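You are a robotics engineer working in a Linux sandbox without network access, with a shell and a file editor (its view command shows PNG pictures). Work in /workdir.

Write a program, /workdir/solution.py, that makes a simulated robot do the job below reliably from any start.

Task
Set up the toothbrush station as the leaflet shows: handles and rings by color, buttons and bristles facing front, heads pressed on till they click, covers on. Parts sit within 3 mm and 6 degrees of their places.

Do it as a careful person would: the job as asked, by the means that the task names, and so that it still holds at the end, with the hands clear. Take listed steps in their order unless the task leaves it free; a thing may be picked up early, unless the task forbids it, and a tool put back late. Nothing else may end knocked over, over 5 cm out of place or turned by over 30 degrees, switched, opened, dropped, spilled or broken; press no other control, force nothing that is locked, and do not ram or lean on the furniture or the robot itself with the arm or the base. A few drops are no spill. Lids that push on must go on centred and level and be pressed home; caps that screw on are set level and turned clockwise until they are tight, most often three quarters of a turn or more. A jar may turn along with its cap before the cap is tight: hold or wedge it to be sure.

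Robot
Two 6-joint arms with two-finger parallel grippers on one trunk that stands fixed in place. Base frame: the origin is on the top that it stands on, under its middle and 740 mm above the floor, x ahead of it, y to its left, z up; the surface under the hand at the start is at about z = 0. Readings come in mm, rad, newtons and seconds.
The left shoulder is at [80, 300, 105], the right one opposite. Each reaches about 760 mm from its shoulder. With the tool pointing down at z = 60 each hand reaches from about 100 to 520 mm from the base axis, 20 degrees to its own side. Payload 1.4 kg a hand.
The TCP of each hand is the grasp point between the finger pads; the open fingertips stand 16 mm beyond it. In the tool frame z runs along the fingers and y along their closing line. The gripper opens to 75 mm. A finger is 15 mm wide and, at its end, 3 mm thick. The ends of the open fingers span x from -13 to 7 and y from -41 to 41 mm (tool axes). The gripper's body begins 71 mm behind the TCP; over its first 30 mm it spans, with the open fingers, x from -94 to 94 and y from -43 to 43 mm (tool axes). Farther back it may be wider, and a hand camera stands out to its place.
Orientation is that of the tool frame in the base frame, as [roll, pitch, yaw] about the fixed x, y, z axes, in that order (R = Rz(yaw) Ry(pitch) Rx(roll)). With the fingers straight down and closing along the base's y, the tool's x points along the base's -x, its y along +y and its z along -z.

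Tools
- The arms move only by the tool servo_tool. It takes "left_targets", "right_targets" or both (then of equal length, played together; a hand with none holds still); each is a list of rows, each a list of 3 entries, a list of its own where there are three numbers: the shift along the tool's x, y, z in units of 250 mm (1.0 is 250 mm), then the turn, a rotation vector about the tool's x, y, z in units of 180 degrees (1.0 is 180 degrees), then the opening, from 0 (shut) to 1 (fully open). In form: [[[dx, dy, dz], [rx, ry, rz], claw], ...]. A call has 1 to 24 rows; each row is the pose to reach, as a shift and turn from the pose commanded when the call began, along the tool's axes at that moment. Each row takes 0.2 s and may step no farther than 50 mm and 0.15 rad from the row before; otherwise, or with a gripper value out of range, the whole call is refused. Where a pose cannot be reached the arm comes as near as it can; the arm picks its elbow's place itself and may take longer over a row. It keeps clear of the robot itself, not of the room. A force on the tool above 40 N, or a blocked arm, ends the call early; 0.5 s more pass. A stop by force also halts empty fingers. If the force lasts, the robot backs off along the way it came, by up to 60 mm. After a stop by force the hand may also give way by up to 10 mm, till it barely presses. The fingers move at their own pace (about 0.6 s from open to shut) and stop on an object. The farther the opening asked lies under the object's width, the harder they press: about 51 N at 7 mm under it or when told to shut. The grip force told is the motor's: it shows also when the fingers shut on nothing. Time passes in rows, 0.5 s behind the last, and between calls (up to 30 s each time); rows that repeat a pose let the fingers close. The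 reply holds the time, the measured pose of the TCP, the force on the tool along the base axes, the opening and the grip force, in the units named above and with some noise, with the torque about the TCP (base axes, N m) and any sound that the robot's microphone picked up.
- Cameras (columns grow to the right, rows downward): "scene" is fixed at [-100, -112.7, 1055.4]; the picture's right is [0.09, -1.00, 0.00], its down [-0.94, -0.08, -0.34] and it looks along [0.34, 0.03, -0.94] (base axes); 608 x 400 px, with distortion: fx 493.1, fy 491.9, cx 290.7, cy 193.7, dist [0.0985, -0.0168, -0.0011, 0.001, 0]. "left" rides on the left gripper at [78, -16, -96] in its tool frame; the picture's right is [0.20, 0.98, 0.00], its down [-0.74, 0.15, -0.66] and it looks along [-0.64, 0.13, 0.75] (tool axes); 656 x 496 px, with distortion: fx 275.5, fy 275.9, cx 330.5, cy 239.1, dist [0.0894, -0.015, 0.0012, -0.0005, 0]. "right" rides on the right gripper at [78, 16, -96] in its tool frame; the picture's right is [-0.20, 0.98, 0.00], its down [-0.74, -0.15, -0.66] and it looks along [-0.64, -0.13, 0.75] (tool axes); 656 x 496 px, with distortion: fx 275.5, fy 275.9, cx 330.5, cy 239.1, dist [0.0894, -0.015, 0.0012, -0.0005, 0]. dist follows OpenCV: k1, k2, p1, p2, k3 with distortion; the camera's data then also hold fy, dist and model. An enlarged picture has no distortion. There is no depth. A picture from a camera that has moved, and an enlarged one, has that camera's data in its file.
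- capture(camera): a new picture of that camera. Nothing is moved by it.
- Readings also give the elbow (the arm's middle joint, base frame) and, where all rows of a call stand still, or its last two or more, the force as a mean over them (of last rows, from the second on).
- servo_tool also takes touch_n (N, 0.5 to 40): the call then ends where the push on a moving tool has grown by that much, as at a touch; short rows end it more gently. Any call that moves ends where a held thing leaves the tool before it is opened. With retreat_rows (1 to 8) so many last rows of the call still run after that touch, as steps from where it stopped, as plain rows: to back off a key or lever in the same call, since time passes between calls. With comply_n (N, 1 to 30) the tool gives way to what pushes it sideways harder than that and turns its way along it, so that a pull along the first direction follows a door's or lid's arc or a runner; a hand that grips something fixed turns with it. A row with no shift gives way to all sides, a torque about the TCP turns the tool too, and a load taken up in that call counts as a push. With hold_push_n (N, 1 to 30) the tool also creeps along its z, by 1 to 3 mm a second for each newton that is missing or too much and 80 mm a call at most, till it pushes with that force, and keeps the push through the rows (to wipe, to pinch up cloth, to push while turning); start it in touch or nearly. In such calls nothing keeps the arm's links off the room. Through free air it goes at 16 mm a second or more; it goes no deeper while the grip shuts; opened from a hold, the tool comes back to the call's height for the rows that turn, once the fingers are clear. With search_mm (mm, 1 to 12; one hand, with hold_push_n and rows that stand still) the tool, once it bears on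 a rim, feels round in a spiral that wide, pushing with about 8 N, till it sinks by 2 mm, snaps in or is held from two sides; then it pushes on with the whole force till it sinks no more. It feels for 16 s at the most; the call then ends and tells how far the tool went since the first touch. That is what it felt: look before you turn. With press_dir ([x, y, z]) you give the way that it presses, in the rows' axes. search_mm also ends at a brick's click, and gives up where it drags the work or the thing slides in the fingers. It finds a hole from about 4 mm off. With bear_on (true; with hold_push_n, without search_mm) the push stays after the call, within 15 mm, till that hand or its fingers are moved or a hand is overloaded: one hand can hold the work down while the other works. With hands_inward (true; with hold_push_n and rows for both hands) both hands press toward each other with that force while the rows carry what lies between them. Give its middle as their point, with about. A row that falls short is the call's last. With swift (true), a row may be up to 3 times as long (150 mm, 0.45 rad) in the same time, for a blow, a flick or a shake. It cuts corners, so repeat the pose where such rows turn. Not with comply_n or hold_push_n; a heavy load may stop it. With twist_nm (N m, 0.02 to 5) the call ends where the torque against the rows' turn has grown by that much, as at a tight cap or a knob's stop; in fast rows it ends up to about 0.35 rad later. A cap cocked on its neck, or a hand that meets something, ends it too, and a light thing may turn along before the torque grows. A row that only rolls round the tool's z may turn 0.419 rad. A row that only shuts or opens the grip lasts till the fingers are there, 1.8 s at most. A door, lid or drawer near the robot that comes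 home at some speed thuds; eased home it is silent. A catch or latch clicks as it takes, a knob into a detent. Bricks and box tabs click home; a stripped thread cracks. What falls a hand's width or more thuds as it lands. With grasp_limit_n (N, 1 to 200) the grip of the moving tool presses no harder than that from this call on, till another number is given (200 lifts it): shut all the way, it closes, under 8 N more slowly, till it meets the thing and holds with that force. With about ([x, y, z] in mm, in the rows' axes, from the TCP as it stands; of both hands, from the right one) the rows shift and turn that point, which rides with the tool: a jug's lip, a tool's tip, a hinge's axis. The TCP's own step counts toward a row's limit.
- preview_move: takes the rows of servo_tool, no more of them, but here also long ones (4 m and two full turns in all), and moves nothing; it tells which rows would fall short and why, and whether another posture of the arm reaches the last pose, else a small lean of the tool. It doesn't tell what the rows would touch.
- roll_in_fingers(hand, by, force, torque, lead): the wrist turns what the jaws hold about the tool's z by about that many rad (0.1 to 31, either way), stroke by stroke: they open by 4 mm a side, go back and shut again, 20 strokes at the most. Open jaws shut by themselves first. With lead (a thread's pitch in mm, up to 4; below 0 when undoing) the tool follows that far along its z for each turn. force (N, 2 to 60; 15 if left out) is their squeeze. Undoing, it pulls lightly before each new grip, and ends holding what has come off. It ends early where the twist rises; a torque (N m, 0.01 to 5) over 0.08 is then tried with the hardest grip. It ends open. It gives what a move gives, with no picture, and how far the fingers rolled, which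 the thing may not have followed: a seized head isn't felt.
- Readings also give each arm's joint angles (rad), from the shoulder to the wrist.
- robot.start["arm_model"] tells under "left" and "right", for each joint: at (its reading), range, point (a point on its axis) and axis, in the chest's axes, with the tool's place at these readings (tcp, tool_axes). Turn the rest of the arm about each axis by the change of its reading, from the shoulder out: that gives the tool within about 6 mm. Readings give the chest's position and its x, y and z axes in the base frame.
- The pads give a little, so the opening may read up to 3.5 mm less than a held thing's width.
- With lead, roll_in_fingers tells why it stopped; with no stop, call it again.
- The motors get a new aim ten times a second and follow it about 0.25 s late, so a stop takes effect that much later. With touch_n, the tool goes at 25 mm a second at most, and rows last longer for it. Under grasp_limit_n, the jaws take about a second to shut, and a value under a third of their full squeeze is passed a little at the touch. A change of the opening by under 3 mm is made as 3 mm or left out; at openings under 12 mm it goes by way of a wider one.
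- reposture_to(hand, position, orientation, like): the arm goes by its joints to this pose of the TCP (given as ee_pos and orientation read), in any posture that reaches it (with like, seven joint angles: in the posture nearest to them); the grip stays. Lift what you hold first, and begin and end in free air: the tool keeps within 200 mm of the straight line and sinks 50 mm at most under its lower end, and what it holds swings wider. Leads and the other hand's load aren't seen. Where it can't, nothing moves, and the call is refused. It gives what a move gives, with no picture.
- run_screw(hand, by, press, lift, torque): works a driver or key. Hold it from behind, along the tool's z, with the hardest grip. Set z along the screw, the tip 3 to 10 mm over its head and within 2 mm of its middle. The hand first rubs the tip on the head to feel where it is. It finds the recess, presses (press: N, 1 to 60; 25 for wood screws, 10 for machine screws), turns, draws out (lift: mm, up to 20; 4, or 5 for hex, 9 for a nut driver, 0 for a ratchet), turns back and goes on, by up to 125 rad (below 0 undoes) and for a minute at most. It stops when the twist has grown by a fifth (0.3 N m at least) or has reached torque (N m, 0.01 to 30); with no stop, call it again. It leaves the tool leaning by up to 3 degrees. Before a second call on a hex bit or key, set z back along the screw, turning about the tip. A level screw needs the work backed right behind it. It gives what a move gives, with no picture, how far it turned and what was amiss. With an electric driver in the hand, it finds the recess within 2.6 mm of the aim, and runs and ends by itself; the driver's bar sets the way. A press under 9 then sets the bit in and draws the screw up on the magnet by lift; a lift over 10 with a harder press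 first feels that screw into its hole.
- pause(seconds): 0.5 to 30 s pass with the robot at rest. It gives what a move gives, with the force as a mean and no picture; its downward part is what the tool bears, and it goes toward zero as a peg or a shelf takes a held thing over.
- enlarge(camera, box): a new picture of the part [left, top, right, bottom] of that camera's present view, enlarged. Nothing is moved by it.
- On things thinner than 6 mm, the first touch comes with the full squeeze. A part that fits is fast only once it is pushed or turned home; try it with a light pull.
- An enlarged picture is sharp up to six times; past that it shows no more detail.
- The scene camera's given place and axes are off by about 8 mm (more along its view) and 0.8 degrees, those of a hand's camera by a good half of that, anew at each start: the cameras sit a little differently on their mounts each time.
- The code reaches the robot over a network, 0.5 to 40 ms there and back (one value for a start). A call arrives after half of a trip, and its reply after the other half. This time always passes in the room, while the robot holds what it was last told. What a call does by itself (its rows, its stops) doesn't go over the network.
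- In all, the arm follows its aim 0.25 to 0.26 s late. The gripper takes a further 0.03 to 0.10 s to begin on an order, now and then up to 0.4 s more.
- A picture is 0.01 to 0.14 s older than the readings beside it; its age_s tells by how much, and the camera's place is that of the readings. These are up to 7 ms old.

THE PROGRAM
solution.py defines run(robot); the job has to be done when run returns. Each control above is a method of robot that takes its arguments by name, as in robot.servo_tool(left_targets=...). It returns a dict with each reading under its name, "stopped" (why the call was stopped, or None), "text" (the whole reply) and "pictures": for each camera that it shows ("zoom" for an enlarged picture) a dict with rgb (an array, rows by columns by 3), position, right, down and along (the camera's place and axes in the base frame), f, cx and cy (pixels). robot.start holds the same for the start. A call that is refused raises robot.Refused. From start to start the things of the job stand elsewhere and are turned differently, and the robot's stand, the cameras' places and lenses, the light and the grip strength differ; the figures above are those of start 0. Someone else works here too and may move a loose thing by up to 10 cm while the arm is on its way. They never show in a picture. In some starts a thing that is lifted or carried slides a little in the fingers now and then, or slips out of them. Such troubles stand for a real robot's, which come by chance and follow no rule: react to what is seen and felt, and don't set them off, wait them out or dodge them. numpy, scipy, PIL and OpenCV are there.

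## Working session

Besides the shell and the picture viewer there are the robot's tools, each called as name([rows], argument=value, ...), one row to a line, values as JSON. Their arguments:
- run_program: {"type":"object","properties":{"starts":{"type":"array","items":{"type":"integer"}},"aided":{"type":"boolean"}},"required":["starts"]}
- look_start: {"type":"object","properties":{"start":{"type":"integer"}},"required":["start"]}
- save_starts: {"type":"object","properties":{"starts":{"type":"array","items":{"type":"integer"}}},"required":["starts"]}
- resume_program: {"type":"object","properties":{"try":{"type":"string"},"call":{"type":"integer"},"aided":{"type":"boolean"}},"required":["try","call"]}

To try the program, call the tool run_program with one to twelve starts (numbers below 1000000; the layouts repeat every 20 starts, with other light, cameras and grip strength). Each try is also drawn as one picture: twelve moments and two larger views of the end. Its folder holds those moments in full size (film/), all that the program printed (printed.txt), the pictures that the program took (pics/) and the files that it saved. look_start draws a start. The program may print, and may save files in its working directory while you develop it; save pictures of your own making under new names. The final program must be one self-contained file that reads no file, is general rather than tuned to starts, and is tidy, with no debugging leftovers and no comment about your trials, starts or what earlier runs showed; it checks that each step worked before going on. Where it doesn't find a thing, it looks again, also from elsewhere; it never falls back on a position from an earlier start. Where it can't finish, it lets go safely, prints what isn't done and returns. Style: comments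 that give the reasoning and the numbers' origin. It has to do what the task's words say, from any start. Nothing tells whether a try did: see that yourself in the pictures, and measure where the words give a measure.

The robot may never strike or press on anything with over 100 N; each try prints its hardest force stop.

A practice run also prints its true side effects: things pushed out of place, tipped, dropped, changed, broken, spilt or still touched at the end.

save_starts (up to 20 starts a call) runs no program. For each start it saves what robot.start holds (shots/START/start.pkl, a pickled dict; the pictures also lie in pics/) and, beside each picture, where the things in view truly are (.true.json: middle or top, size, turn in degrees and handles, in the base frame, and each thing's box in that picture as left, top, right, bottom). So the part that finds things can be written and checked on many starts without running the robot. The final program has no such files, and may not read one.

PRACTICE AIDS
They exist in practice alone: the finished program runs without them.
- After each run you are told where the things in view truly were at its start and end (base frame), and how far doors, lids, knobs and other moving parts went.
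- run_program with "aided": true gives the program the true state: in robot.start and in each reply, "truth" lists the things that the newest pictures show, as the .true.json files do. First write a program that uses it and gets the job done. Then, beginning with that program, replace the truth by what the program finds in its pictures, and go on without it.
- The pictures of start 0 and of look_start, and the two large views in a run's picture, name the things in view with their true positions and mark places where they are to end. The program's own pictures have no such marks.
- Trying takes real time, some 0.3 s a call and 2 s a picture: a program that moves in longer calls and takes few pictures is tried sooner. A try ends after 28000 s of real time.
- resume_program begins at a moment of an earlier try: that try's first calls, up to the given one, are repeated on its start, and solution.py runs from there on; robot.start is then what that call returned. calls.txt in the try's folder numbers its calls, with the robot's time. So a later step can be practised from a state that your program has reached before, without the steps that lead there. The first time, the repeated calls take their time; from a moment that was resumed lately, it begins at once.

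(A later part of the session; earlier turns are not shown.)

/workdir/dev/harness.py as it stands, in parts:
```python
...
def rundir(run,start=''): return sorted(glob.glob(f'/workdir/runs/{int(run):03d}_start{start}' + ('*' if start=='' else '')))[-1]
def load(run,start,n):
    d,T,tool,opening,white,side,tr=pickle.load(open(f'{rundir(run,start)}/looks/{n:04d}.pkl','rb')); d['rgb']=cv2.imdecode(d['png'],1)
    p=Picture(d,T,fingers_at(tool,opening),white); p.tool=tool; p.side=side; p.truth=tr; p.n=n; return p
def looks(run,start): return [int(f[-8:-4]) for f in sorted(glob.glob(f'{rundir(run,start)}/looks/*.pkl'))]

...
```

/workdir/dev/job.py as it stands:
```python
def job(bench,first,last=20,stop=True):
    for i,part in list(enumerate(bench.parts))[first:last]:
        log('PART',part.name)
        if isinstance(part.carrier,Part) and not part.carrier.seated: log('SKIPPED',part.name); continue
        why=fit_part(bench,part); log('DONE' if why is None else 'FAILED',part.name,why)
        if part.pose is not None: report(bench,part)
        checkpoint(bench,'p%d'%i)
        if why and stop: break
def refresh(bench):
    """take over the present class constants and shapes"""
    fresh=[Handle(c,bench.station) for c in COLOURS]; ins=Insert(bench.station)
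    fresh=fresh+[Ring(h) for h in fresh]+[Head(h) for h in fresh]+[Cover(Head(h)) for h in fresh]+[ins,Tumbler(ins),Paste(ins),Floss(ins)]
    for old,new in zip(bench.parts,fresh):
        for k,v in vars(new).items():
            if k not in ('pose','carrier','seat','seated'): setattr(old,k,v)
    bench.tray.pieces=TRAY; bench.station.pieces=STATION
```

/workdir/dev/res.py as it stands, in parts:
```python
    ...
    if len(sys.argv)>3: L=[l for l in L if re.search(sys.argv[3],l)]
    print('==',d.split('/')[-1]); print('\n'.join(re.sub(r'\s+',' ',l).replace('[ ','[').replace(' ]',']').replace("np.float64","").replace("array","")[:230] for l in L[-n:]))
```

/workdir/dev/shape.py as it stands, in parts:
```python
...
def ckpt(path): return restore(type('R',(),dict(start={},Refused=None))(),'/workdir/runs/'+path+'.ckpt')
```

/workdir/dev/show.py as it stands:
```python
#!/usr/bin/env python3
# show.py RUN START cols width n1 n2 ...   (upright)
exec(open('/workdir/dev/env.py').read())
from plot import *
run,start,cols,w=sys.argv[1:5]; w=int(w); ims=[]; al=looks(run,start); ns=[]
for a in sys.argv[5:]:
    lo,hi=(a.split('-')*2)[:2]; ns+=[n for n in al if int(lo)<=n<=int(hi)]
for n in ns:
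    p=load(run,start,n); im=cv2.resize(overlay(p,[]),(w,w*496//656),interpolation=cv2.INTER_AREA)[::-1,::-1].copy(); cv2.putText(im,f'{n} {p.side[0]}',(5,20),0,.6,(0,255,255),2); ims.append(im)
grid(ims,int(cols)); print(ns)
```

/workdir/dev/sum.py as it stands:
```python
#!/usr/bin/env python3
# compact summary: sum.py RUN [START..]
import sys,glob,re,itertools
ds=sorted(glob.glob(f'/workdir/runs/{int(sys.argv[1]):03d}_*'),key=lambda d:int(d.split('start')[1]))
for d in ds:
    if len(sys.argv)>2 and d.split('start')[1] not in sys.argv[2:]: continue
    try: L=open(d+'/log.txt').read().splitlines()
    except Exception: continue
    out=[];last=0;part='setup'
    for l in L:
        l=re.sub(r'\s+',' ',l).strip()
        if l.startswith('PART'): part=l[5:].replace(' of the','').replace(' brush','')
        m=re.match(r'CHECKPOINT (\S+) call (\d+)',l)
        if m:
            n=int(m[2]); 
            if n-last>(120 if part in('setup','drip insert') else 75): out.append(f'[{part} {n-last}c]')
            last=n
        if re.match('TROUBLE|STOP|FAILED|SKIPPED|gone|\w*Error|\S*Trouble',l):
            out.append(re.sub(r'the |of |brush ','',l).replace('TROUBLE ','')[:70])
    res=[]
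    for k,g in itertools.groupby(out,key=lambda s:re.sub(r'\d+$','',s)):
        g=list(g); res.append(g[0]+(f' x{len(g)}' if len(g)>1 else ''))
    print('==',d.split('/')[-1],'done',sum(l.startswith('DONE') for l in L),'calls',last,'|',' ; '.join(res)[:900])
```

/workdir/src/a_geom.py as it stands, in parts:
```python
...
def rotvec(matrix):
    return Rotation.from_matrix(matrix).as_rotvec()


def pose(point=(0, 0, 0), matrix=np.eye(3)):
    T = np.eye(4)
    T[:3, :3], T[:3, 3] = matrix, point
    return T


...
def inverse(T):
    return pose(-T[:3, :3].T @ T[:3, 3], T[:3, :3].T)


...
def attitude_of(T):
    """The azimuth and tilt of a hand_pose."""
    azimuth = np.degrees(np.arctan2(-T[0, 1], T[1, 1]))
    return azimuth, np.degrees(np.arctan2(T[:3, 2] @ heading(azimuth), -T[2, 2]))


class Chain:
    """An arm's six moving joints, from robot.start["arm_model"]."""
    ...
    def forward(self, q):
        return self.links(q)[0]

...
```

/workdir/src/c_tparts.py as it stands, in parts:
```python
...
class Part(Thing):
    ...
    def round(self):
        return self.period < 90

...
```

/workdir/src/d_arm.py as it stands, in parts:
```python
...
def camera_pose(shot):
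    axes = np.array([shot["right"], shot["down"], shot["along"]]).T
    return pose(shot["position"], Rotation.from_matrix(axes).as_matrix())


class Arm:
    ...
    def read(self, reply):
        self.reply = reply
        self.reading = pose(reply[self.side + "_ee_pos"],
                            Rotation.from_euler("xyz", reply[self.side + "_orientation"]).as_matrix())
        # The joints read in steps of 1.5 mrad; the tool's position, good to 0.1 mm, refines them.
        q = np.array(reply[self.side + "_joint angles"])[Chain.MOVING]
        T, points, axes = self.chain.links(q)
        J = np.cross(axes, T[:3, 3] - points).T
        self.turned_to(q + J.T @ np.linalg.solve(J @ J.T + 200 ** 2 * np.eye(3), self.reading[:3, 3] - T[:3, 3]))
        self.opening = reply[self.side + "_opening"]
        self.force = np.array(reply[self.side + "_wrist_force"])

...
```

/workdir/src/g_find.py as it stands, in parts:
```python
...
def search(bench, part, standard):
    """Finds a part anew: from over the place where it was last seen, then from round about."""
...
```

```bash
cd /workdir && sed -i "s/re.match('TROUBLE/re.match(r'TROUBLE/" dev/sum.py && cat > dev/part.py <<'E'
#!/usr/bin/env python3
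# part.py RUN START "part name" [first] [count] [regex]
import sys,re
L=open(f'/workdir/runs/{int(sys.argv[1]):03d}_start{sys.argv[2]}/log.txt').read().splitlines()
i=0 if sys.argv[3]=='setup' else next(k for k,l in enumerate(L) if l.startswith('PART') and sys.argv[3] in l)
j=next((k for k in range(i+1,len(L)) if L[k].startswith('PART')),len(L))
a=int(sys.argv[4]) if len(sys.argv)>4 else 0; n=int(sys.argv[5]) if len(sys.argv)>5 else 40
L=[l for l in L[i:j] if len(sys.argv)<7 or re.search(sys.argv[6],l)]
for l in L[a:][:n]:
    l=re.sub(r'\s+',' ',l).replace('[ ','[').replace(' ]',']').replace('np.float64','').replace('array','')
    l=re.sub(r'-?\d+\.\d{3,}',lambda m:'%.1f'%float(m[0]),l)
    l=re.sub(r'\[(-?\d+\.\d*(?:e\S+)?) (-?\d+\.\d*) (-?\d+\.\d*)\]',lambda m:'[%.1f %.1f %.1f]'%tuple(map(float,m.groups())),l)
    print(l.replace('-0.0','0').replace('.0 ',' ').replace('.0]',']').replace(', ',',')[:170])
E
python3 dev/part.py 28 2 "blue ring" 0 26; python3 dev/part.py 28 6 "green ring" 5 16
```

```text
PART blue ring
 plan 2.85 ((90.0),(38.0)) ((-76.4),(38.5))
 examine blue ring [274.1 127.2 1] -139.6 0.2 moved [1.9 -0.8 -0.8] [0.1 -0.2 -0.8] 0.93 False 284
 examine blue ring [272.9 126 0.4] -139.2 0.4 moved [-2.3 0.9 -0.5] [0.1 -0.1 0.4] 0.74 True 286
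 gripped 19.6 [-0.8 0.9 -0.6] ((-49.7),(37.9))
 examine blue ring [277.8 121.8 43.4] -138.1 7 moved [1.1 0.4 2.5] [-1.8 -6.1 0.3] 0.54 True 292
 post 371 (1.9,([294.7 ,-305.89,179.07]),((33.9),(20.0)))
 watch [1.6 -0.3 4.9] 0.92 294
 measure [-1.5 -0.4 53.7] [-10.1 0.5 1.4] moved [-2.8 0.5 0.1] [-0.3 0.7 -2.7] [0 0 0] [0.9 2.9 -3.6] [[0.58,0.24],[0.92,0.95]] 296
 measure [-1.7 0.7 31.9] [-0.4 0.1 -1.1] moved [0 -0.1 -0.2] [-0.6 -0.1 0.4] [0 0 0] [-0.2 -0.3 -0.3] [[0.63,0.23],[0.91,0.96]] 302
 measure [0.5 0.5 32.1] [-0.6 -0.8 -1.2] moved [0 -0.1 -0.3] [0.6 0.3 -0.5] [0 0 0] [0.5 -0.3 -0.3] [[0.5,0.26],[0.9,0.95]] 307
 thread 27.3 [0.8 23.7] [0 1.3 -0.6]
 measure [-1 6.5 22.8] [3.5 2.1 -0.7] moved [-0.1 0.1 0.1] [0.6 -0.9 1] [0 0 0] [2 -0.8 0.2] [[0.73,0.21],[0.79,0.16]] 314
 measure [-0.9 6.5 22.8] [2.8 2.2 -1.2] moved [0.1 -0.1 -0.1] [0.1 -1.2 -0.3] [0 0 0] [2 -0.9 0.6] [[0.69,0.17],[0.8,0.11]] 320
 measure [0.5 0.6 9.5] [-0.8 1.1 -0.5] moved [-0.4 0 0.3] [-2.1 1.2 0] [-0.1 0 0] [-0.8 0.1 -0.9] [[0.64,0.12],[0.19,0.31]] 326
 thread 9.1 [1.4 6.1] [1.3 -1.2 1.7]
 press 5 [0 0.7 3.5] [-0.5 0.4 4.3] 19.6 False
 press 5 [0 0.7 3.4] [-0.5 -0.9 5.9] 19.6 False
 measure [-1.4 4.7 6.5] [-3.4 -2.3 -1.8] moved [-0.5 -0.4 -0.1] [1.2 0.9 -1.3] [0 0 -0.1] [-2.9 1.6 -0.9] [[0.62,0.12],[0.9,0.84]] 333
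 measure [-1 4.5 10.3] [-1 0 0.8] moved [-0.2 0.2 0.2] [-0.9 1.6 0.8] [0 0.1 0] [-0.6 0.6 0.2] [[0.56,0.08],[0.86,0.4]] 339
 measure [-1.6 5.4 9.8] [-3.4 0.2 0.7] moved [0.1 0.3 -0.1] [0.3 -0.5 0.8] [0 0 0] [0.4 0.5 0.8] [[0.6,0.09],[0.91,0.85]] 344
 measure [-1.2 5.7 14.3] [-0.8 -0.2 -0.2] moved [0.1 -0.1 -0.1] [0.3 0.1 -0.4] [0 0 0] [0 -0.4 -0.4] [[0.55,0.13],[0.87,0.74]] 350
 thread 9.1 [5. 10.5] [1 -2.9 1.9]
 measure [-1.6 5 10.9] [0.5 1.1 -0.3] moved [0.2 0.1 -0.5] [0.1 -0.4 -0.1] [0 0 0] [0.2 -0.4 -0.1] [[0.65,0.09],[0.94,0.83]] 353
 measure [-1.4 4.7 10.9] [-0.6 0 -0.1] moved [0 0.1 0] [0.3 0.2 0.4] [0 0 0] [0.1 0.2 0.2] [[0.67,0.09],[0.89,0.86]] 358
 measure [-1.5 4.4 15.3] [0.3 -0.1 -0.3] moved [0.1 0.1 -0.3] [0.7 0.3 -0.2] [0 0 0] [0.5 -0.1 0.2] [[0.64,0.13],[0.9,0.78]] 363
 examine green ring [256.4 341.1 44.6] 5.1 6.3 moved [-2.8 1 1.4] [0.5 6.7 -1] 0.63 True 419
 post 614 (2.0,([118.16,-93.57,222.47]),((40.5),(44.0)))
 watch [-2.9 -1.5 -3] 0.85 421
 measure [-2 0.7 45.7] [6.3 0.4 0] moved [1.1 0.2 -0.7] [0.5 -2 0.1] [0 0 0] [0.4 -1.6 -0.2] [[0.97,0.76],[0.87,0.98]] 424
 measure [-1.6 1.4 30.7] [0.3 0.3 -0.2] moved [0.1 -0.1 0] [-0.6 0.8 -0.3] [0 0 0] [-1.2 0.7 0] [[0.99,0.89],[0.87,0.95]] 427
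 measure [-1.1 1.1 30.6] [0.4 0 0.4] moved [0.1 0 -0.1] [0 0 0.3] [0 0 0] [0 0.1 0.3] [[0.99,0.93],[0.87,0.96]] 430
 thread 27.3 [0.5 22.8] [0.5 -0.5 0.3]
 measure [-0.4 1.7 11.8] [0.5 -0.2 0.1] moved [0 -0.1 0.1] [0.3 0.2 0.2] [0 0 0] [0 0 0.1] [[0.9,0.91],[0.9,0.97]] 434
 measure [-0.8 1.7 11.7] [0.5 0 0] moved [0.1 0 -0.1] [0 0 0] [0 0 0] [-0.1 -0.3 0.1] [[0.9,0.9],[0.92,0.94]] 437
 measure [-0.8 1.7 11.8] [0.5 0.1 0.2] moved [0 0 0] [0 0 0] [0 0 0] [-0.1 -0.1 0.1] [[0.91,0.88],[0.92,0.94]] 440
 thread 9.1 [0.6 8.2] [-0.4 1 1.1]
 measure [-1.1 1.9 9.1] [0.2 0.1 0] moved [0 0 0] [0 0.1 -0.2] [0 0 0] [-0.3 0 -0.1] [[0.94,0.95],[0.89,0.95]] 443
 thread 9.1 [0.4 8.3] [-0.3 0.5 -0.3]
 measure [-1.2 2.1 9.1] [0.2 0 0] moved [0 0 0] [0 0.1 0] [0 0 0] [0 0.1 0] [[0.98,0.95],[0.9,0.94]] 446
 thread 9.1 [0.8 8.3] [-0.2 0.9 1.4]
 measure [-1.2 2.1 9.1] [0.3 -0.1 0.1] moved [0 0 0] [-0.3 -0.1 0] [0 0 0] [0 -0.1 0.1] [[0.99,0.88],[0.89,0.95]] 449
```

```bash
cd /workdir && cat > dev/tr.py <<'E'
#!/usr/bin/env python3
# tr.py RUN START lo hi name.. : tool and truth at looks
exec(open('/workdir/dev/env.py').read())
run,start,lo,hi=sys.argv[1:5]
for n in looks(run,start):
    if int(lo)<=n<=int(hi):
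        d,T,tool,op,w,side,tr=pickle.load(open(f'{rundir(run,start)}/looks/{n:04d}.pkl','rb'))
        if side=='right' and 'R' not in sys.argv: continue
        print(n,side[0],tool[:3,3].round(1),np.round(attitude_of(tool),1),round(op,1),[(*[round(v,1) for v in t['centre']],round(t['yaw']),t['tilt']) for k in sys.argv[5:] for t in tr or [] if k in t['name']])
E
python3 dev/tr.py 28 6 420 470 "green name" "green brush"; python3 dev/show.py 28 2 4 330 284 286 292 296 297 307 308 333
```

```text
424 l [193.2  -0.4 187.7] [-94.7  36.5] 20.6 [(190.0, -5.0, 174.0, -41, 6), (188.0, -5.0, 82.0, 176, 0)]
427 l [191.9  -2.2 173.2] [-95.   30.4] 20.6 [(190.0, -7.0, 159.0, -42, 0), (188.0, -5.0, 82.0, 176, 0)]
430 l [191.4  -2.1 173.4] [-94.5  30.4] 20.6 [(189.0, -6.0, 159.0, -41, 0), (188.0, -5.0, 82.0, 176, 0)]
434 l [190.9  -2.7 154.8] [-94.8  30.1] 20.6 [(188.0, -7.0, 141.0, -41, 0), (188.0, -5.0, 82.0, 176, 0)]
437 l [191.2  -2.7 154.6] [-95.2  30. ] 20.6 [(189.0, -7.0, 140.0, -42, 0), (188.0, -5.0, 82.0, 176, 0)]
440 l [191.2  -2.7 154.6] [-95.2  30. ] 20.6 [(189.0, -7.0, 140.0, -42, 0), (188.0, -5.0, 82.0, 176, 0)]
443 l [191.8  -3.3 151.7] [-95.5  29.6] 20.6 [(189.0, -8.0, 138.0, -42, 1), (188.0, -6.0, 82.0, 176, 0)]
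446 l [191.7  -3.3 151.8] [-95.5  29.6] 20.6 [(189.0, -8.0, 138.0, -42, 1), (188.0, -5.0, 82.0, 176, 0)]
449 l [191.5  -3.4 151.8] [-95.6  29.7] 20.6 [(189.0, -8.0, 138.0, -42, 1), (188.0, -6.0, 82.0, 176, 0)]
454 l [190.7  -1.7 154. ] [-95.5  29.8] 20.6 [(188.0, -6.0, 140.0, -42, 1), (188.0, -5.0, 82.0, 176, 0)]
458 l [191.2  -2.6 155.8] [-95.5  30.1] 20.6 [(189.0, -7.0, 142.0, -42, 0), (188.0, -5.0, 82.0, 176, 0)]
461 l [191.2  -2.6 155.8] [-95.5  30.1] 20.6 [(189.0, -7.0, 142.0, -42, 0), (188.0, -5.0, 82.0, 176, 0)]
464 l [191.9  -3.4 151.6] [-95.9  29.5] 20.6 [(189.0, -8.0, 138.0, -42, 1), (188.0, -6.0, 82.0, 176, 0)]
467 l [191.9  -3.5 151.5] [-95.9  29.5] 20.6 [(189.0, -8.0, 138.0, -42, 1), (188.0, -6.0, 82.0, 176, 0)]
470 l [191.8  -3.7 151.6] [-95.9  29.5] 20.6 [(189.0, -8.0, 138.0, -42, 1), (188.0, -6.0, 82.0, 176, 0)]
[284, 286, 292, 296, 297, 307, 308, 333]
```

View /workdir/v/a.png

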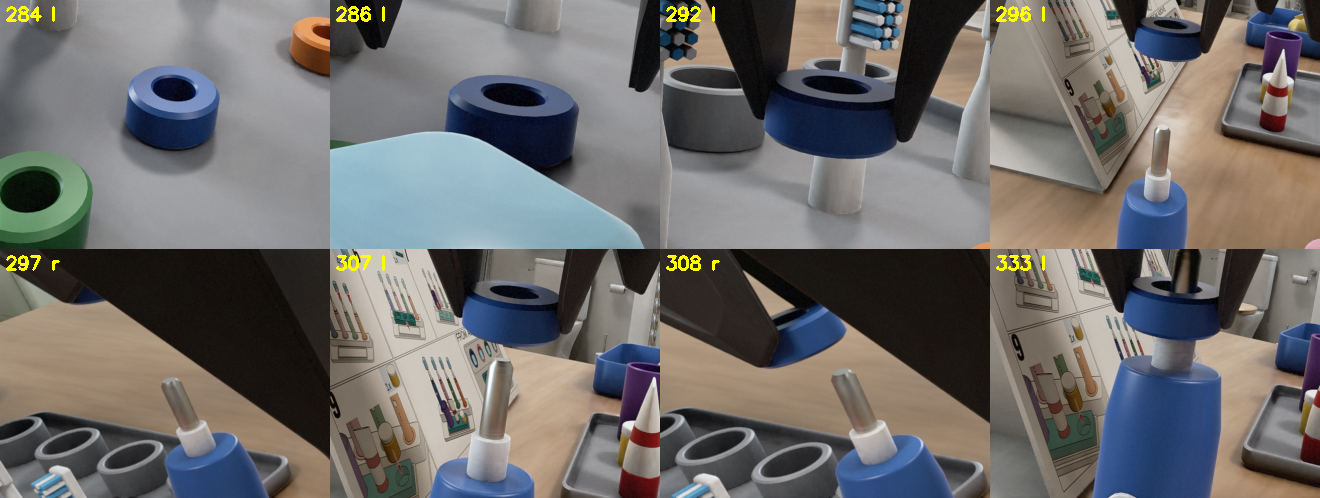

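```bash
cd /workdir && cat > /tmp/t3.py <<'E'
exec(open('/workdir/dev/env.py').read())
for s in (1,2,3,4,5,6,7,9,10,11,13):
    out=[]
    for c in ('p1','p3'):
        b=ckpt(f'028_start{s}/{c}')
        for a in b.arms[:1]:
            q=np.array(a.reply[a.side+'_joint angles'])[Chain.MOVING]; T=a.chain.forward(q)
            out.append(('fk-ee',(T[:3,3]-a.reading[:3,3]).round(1),np.degrees(rotvec(T[:3,:3]@a.reading[:3,:3].T)).round(2),'look-ee',(a.chain.forward(a.motors)[:3,3]-a.reading[:3,3]).round(1)))
    print(s,*[str(o).replace('array','') for o in out])
E
python3 /tmp/t3.py
```

```text
1 ('fk-ee', ([ 0.1, -0.4, -0.2]), ([ 0.07, -0.04, -0.03]), 'look-ee', ([ 0.9, -0.3, -0.5])) ('fk-ee', ([ 0. ,  0.4, -0.4]), ([0.16, 0.01, 0.  ]), 'look-ee', ([ 0.5, -0.1, -0.1]))
2 ('fk-ee', ([-0.4, -0.2, -0.5]), ([ 0.03,  0.05, -0.09]), 'look-ee', ([ 1., -1., -0.])) ('fk-ee', ([ 0., -0.,  0.]), ([-0.04, -0.03,  0.07]), 'look-ee', ([ 1. , -0.9, -0. ]))
3 ('fk-ee', ([-0. , -0.3, -0.3]), ([-0.07, -0.  , -0.06]), 'look-ee', ([ 1.3,  0. , -0.2])) ('fk-ee', ([ 0.2, -0.1,  0.2]), ([-0.07, -0.03,  0.09]), 'look-ee', ([ 1.7,  0.4, -0.4]))
4 ('fk-ee', ([-0.2, -0.1,  0.4]), ([ 0.04,  0.01, -0.04]), 'look-ee', ([ 1. , -0.8,  0.2])) ('fk-ee', ([-0.1, -0.1, -0.3]), ([ 0.08, -0.07,  0.04]), 'look-ee', ([ 0.8, -1. , -0.2]))
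5 ('fk-ee', ([-0.1, -0.2,  0. ]), ([ 0.  , -0.07, -0.08]), 'look-ee', ([ 0.9, -1.3, -0.2])) ('fk-ee', ([ 0.2, -0.1, -0.3]), ([0.02, 0.02, 0.01]), 'look-ee', ([ 0.9, -1.8, -0. ]))
6 ('fk-ee', ([0.5, 0.5, 0.4]), ([ 0.04, -0.04,  0.08]), 'look-ee', ([ 0.8, -0.9,  0.6])) ('fk-ee', ([ 0.2, -0.1,  0.3]), ([-0.02, -0.1 ,  0.02]), 'look-ee', ([ 1. , -1.2,  0.3]))
7 ('fk-ee', ([ 0. , -0. , -0.3]), ([-0.04,  0.05, -0.05]), 'look-ee', ([-1.2, -0.1,  0.2])) ('fk-ee', ([ 0. , -0.2,  0.2]), ([ 0.03, -0.05,  0.1 ]), 'look-ee', ([-1. , -0.2,  0.5]))
9 ('fk-ee', ([0.2, 0.1, 0.7]), ([ 0.  , -0.09, -0.02]), 'look-ee', ([ 0.9,  1.1, -0.6])) ('fk-ee', ([ 0.1, -0.1,  0.3]), ([-0.01, -0.03, -0.04]), 'look-ee', ([ 0.8,  0.8, -0.7]))
10 ('fk-ee', ([-0.3,  0.1, -0.2]), ([ 0.1 ,  0.03, -0.03]), 'look-ee', ([ 0.6, -1.2,  0.1])) ('fk-ee', ([ 0. ,  0.1, -0.4]), ([ 0.04,  0.06, -0.02]), 'look-ee', ([ 0.8, -1.2, -0.1]))
11 ('fk-ee', ([-0. ,  0.1,  0.4]), ([-0.01, -0.08, -0.05]), 'look-ee', ([-1.2,  0.7, -0.3])) ('fk-ee', ([-0.2,  0.3,  0.2]), ([ 0.01, -0.02,  0.08]), 'look-ee', ([-1.2,  0.8, -0. ]))
13 ('fk-ee', ([-0.1,  0.2,  0.1]), ([-0.04, -0.05,  0.09]), 'look-ee', ([ 0.7,  0.4, -0.4])) ('fk-ee', ([-0.4,  0.1, -0. ]), ([-0.06,  0.01, -0.01]), 'look-ee', ([ 0.8,  0.5, -0.1]))
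```

```bash
cd /workdir && cat > /tmp/t3.py <<'E'
exec(open('/workdir/dev/env.py').read())
for s in (14,3,4):
    st,D=pickle.load(open(f'runs/006_start{s}/data.pkl','rb'))[:2]
    E=[];C=[]
    for r,pic,tr in D:
        E.append(pose(r['left_ee_pos'],Rotation.from_euler('xyz',r['left_orientation']).as_matrix())); C.append(camera_pose(pic))
    E0=pose(st['left_ee_pos'],Rotation.from_euler('xyz',st['left_orientation']).as_matrix()); C0=camera_pose(st['pictures']['left'])
    M=np.array([(inverse(e)@c)[:3,3] for e,c in zip(E,C)]); Mr=np.array([np.degrees(rotvec((inverse(e)@c)[:3,:3]@(inverse(E0)@C0)[:3,:3].T)) for e,c in zip(E,C)])
    print(s,'start',(inverse(E0)@C0)[:3,3],'mean',M.mean(0),'sd',M.std(0),'rot',Mr.mean(0),Mr.std(0))
    A=np.vstack([np.hstack([np.eye(3),e[:3,:3].T]) for e in E]); x=np.linalg.lstsq(A,M.ravel(),rcond=None)[0]
    print('   with base bias',x,'res',(M.ravel()-A@x).reshape(-1,3).std(0))
E
python3 /tmp/t3.py
```

```text
14 start [ 77.59 -15.79 -97.2 ] mean [  86.97  -38.34 -118.08] sd [ 53.64 136.31 125.67] rot [-2.24  1.4   3.69] [13.03  8.1  22.12]
   with base bias [ 220.66  -28.53  -27.37   12.16 -107.37  135.03] res [ 46.17 128.23 122.33]
3 start [ 77.54 -16.74 -97.15] mean [  82.92  -26.4  -131.04] sd [ 31.01  65.   203.51] rot [ 1.74 -0.24 -4.26] [10.73  1.36 25.24]
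   with base bias [166.63 -19.79 -98.52 -17.91 -73.74  69.36] res [ 34.08  61.86 197.87]
4 start [ 78.23 -17.13 -97.03] mean [  86.94  -39.59 -117.58] sd [ 57.8  139.39 124.61] rot [-2.07  1.5   3.69] [13.07  8.24 21.93]
   with base bias [ 282.71  -25.17  -50.55   52.72 -138.67  162.59] res [ 44.66 132.55 115.39]
```

```bash
cd /workdir && sed -i "s/    for r,pic,tr in D:/    for r,pic,tr in [d for d in D if np.linalg.norm(np.array(d[1]['position'])-d[0]['left_ee_pos'])<130]:/" /tmp/t3.py && python3 /tmp/t3.py
```

```text
14 start [ 77.59 -15.79 -97.2 ] mean [ 78.03 -15.62 -97.14] sd [0.46 0.28 0.27] rot [-0.07  0.05 -0.  ] [0.05 0.05 0.04]
   with base bias [ 78.39 -16.32 -96.18   0.72   0.23   1.11] res [0.16 0.16 0.19]
3 start [ 77.54 -16.74 -97.15] mean [ 77.75 -15.57 -97.12] sd [0.36 0.5  0.28] rot [-0.05 -0.01 -0.05] [0.07 0.08 0.12]
   with base bias [ 78.46 -16.28 -96.16   0.78  -0.34   1.23] res [0.2  0.27 0.19]
4 start [ 78.23 -17.13 -97.03] mean [ 77.31 -16.36 -96.81] sd [0.82 0.66 0.64] rot [0.11 0.12 0.03] [0.28 0.31 0.28]
   with base bias [ 79.66 -16.31 -94.61   0.35  -0.84   3.15] res [0.78 0.46 0.56]
```

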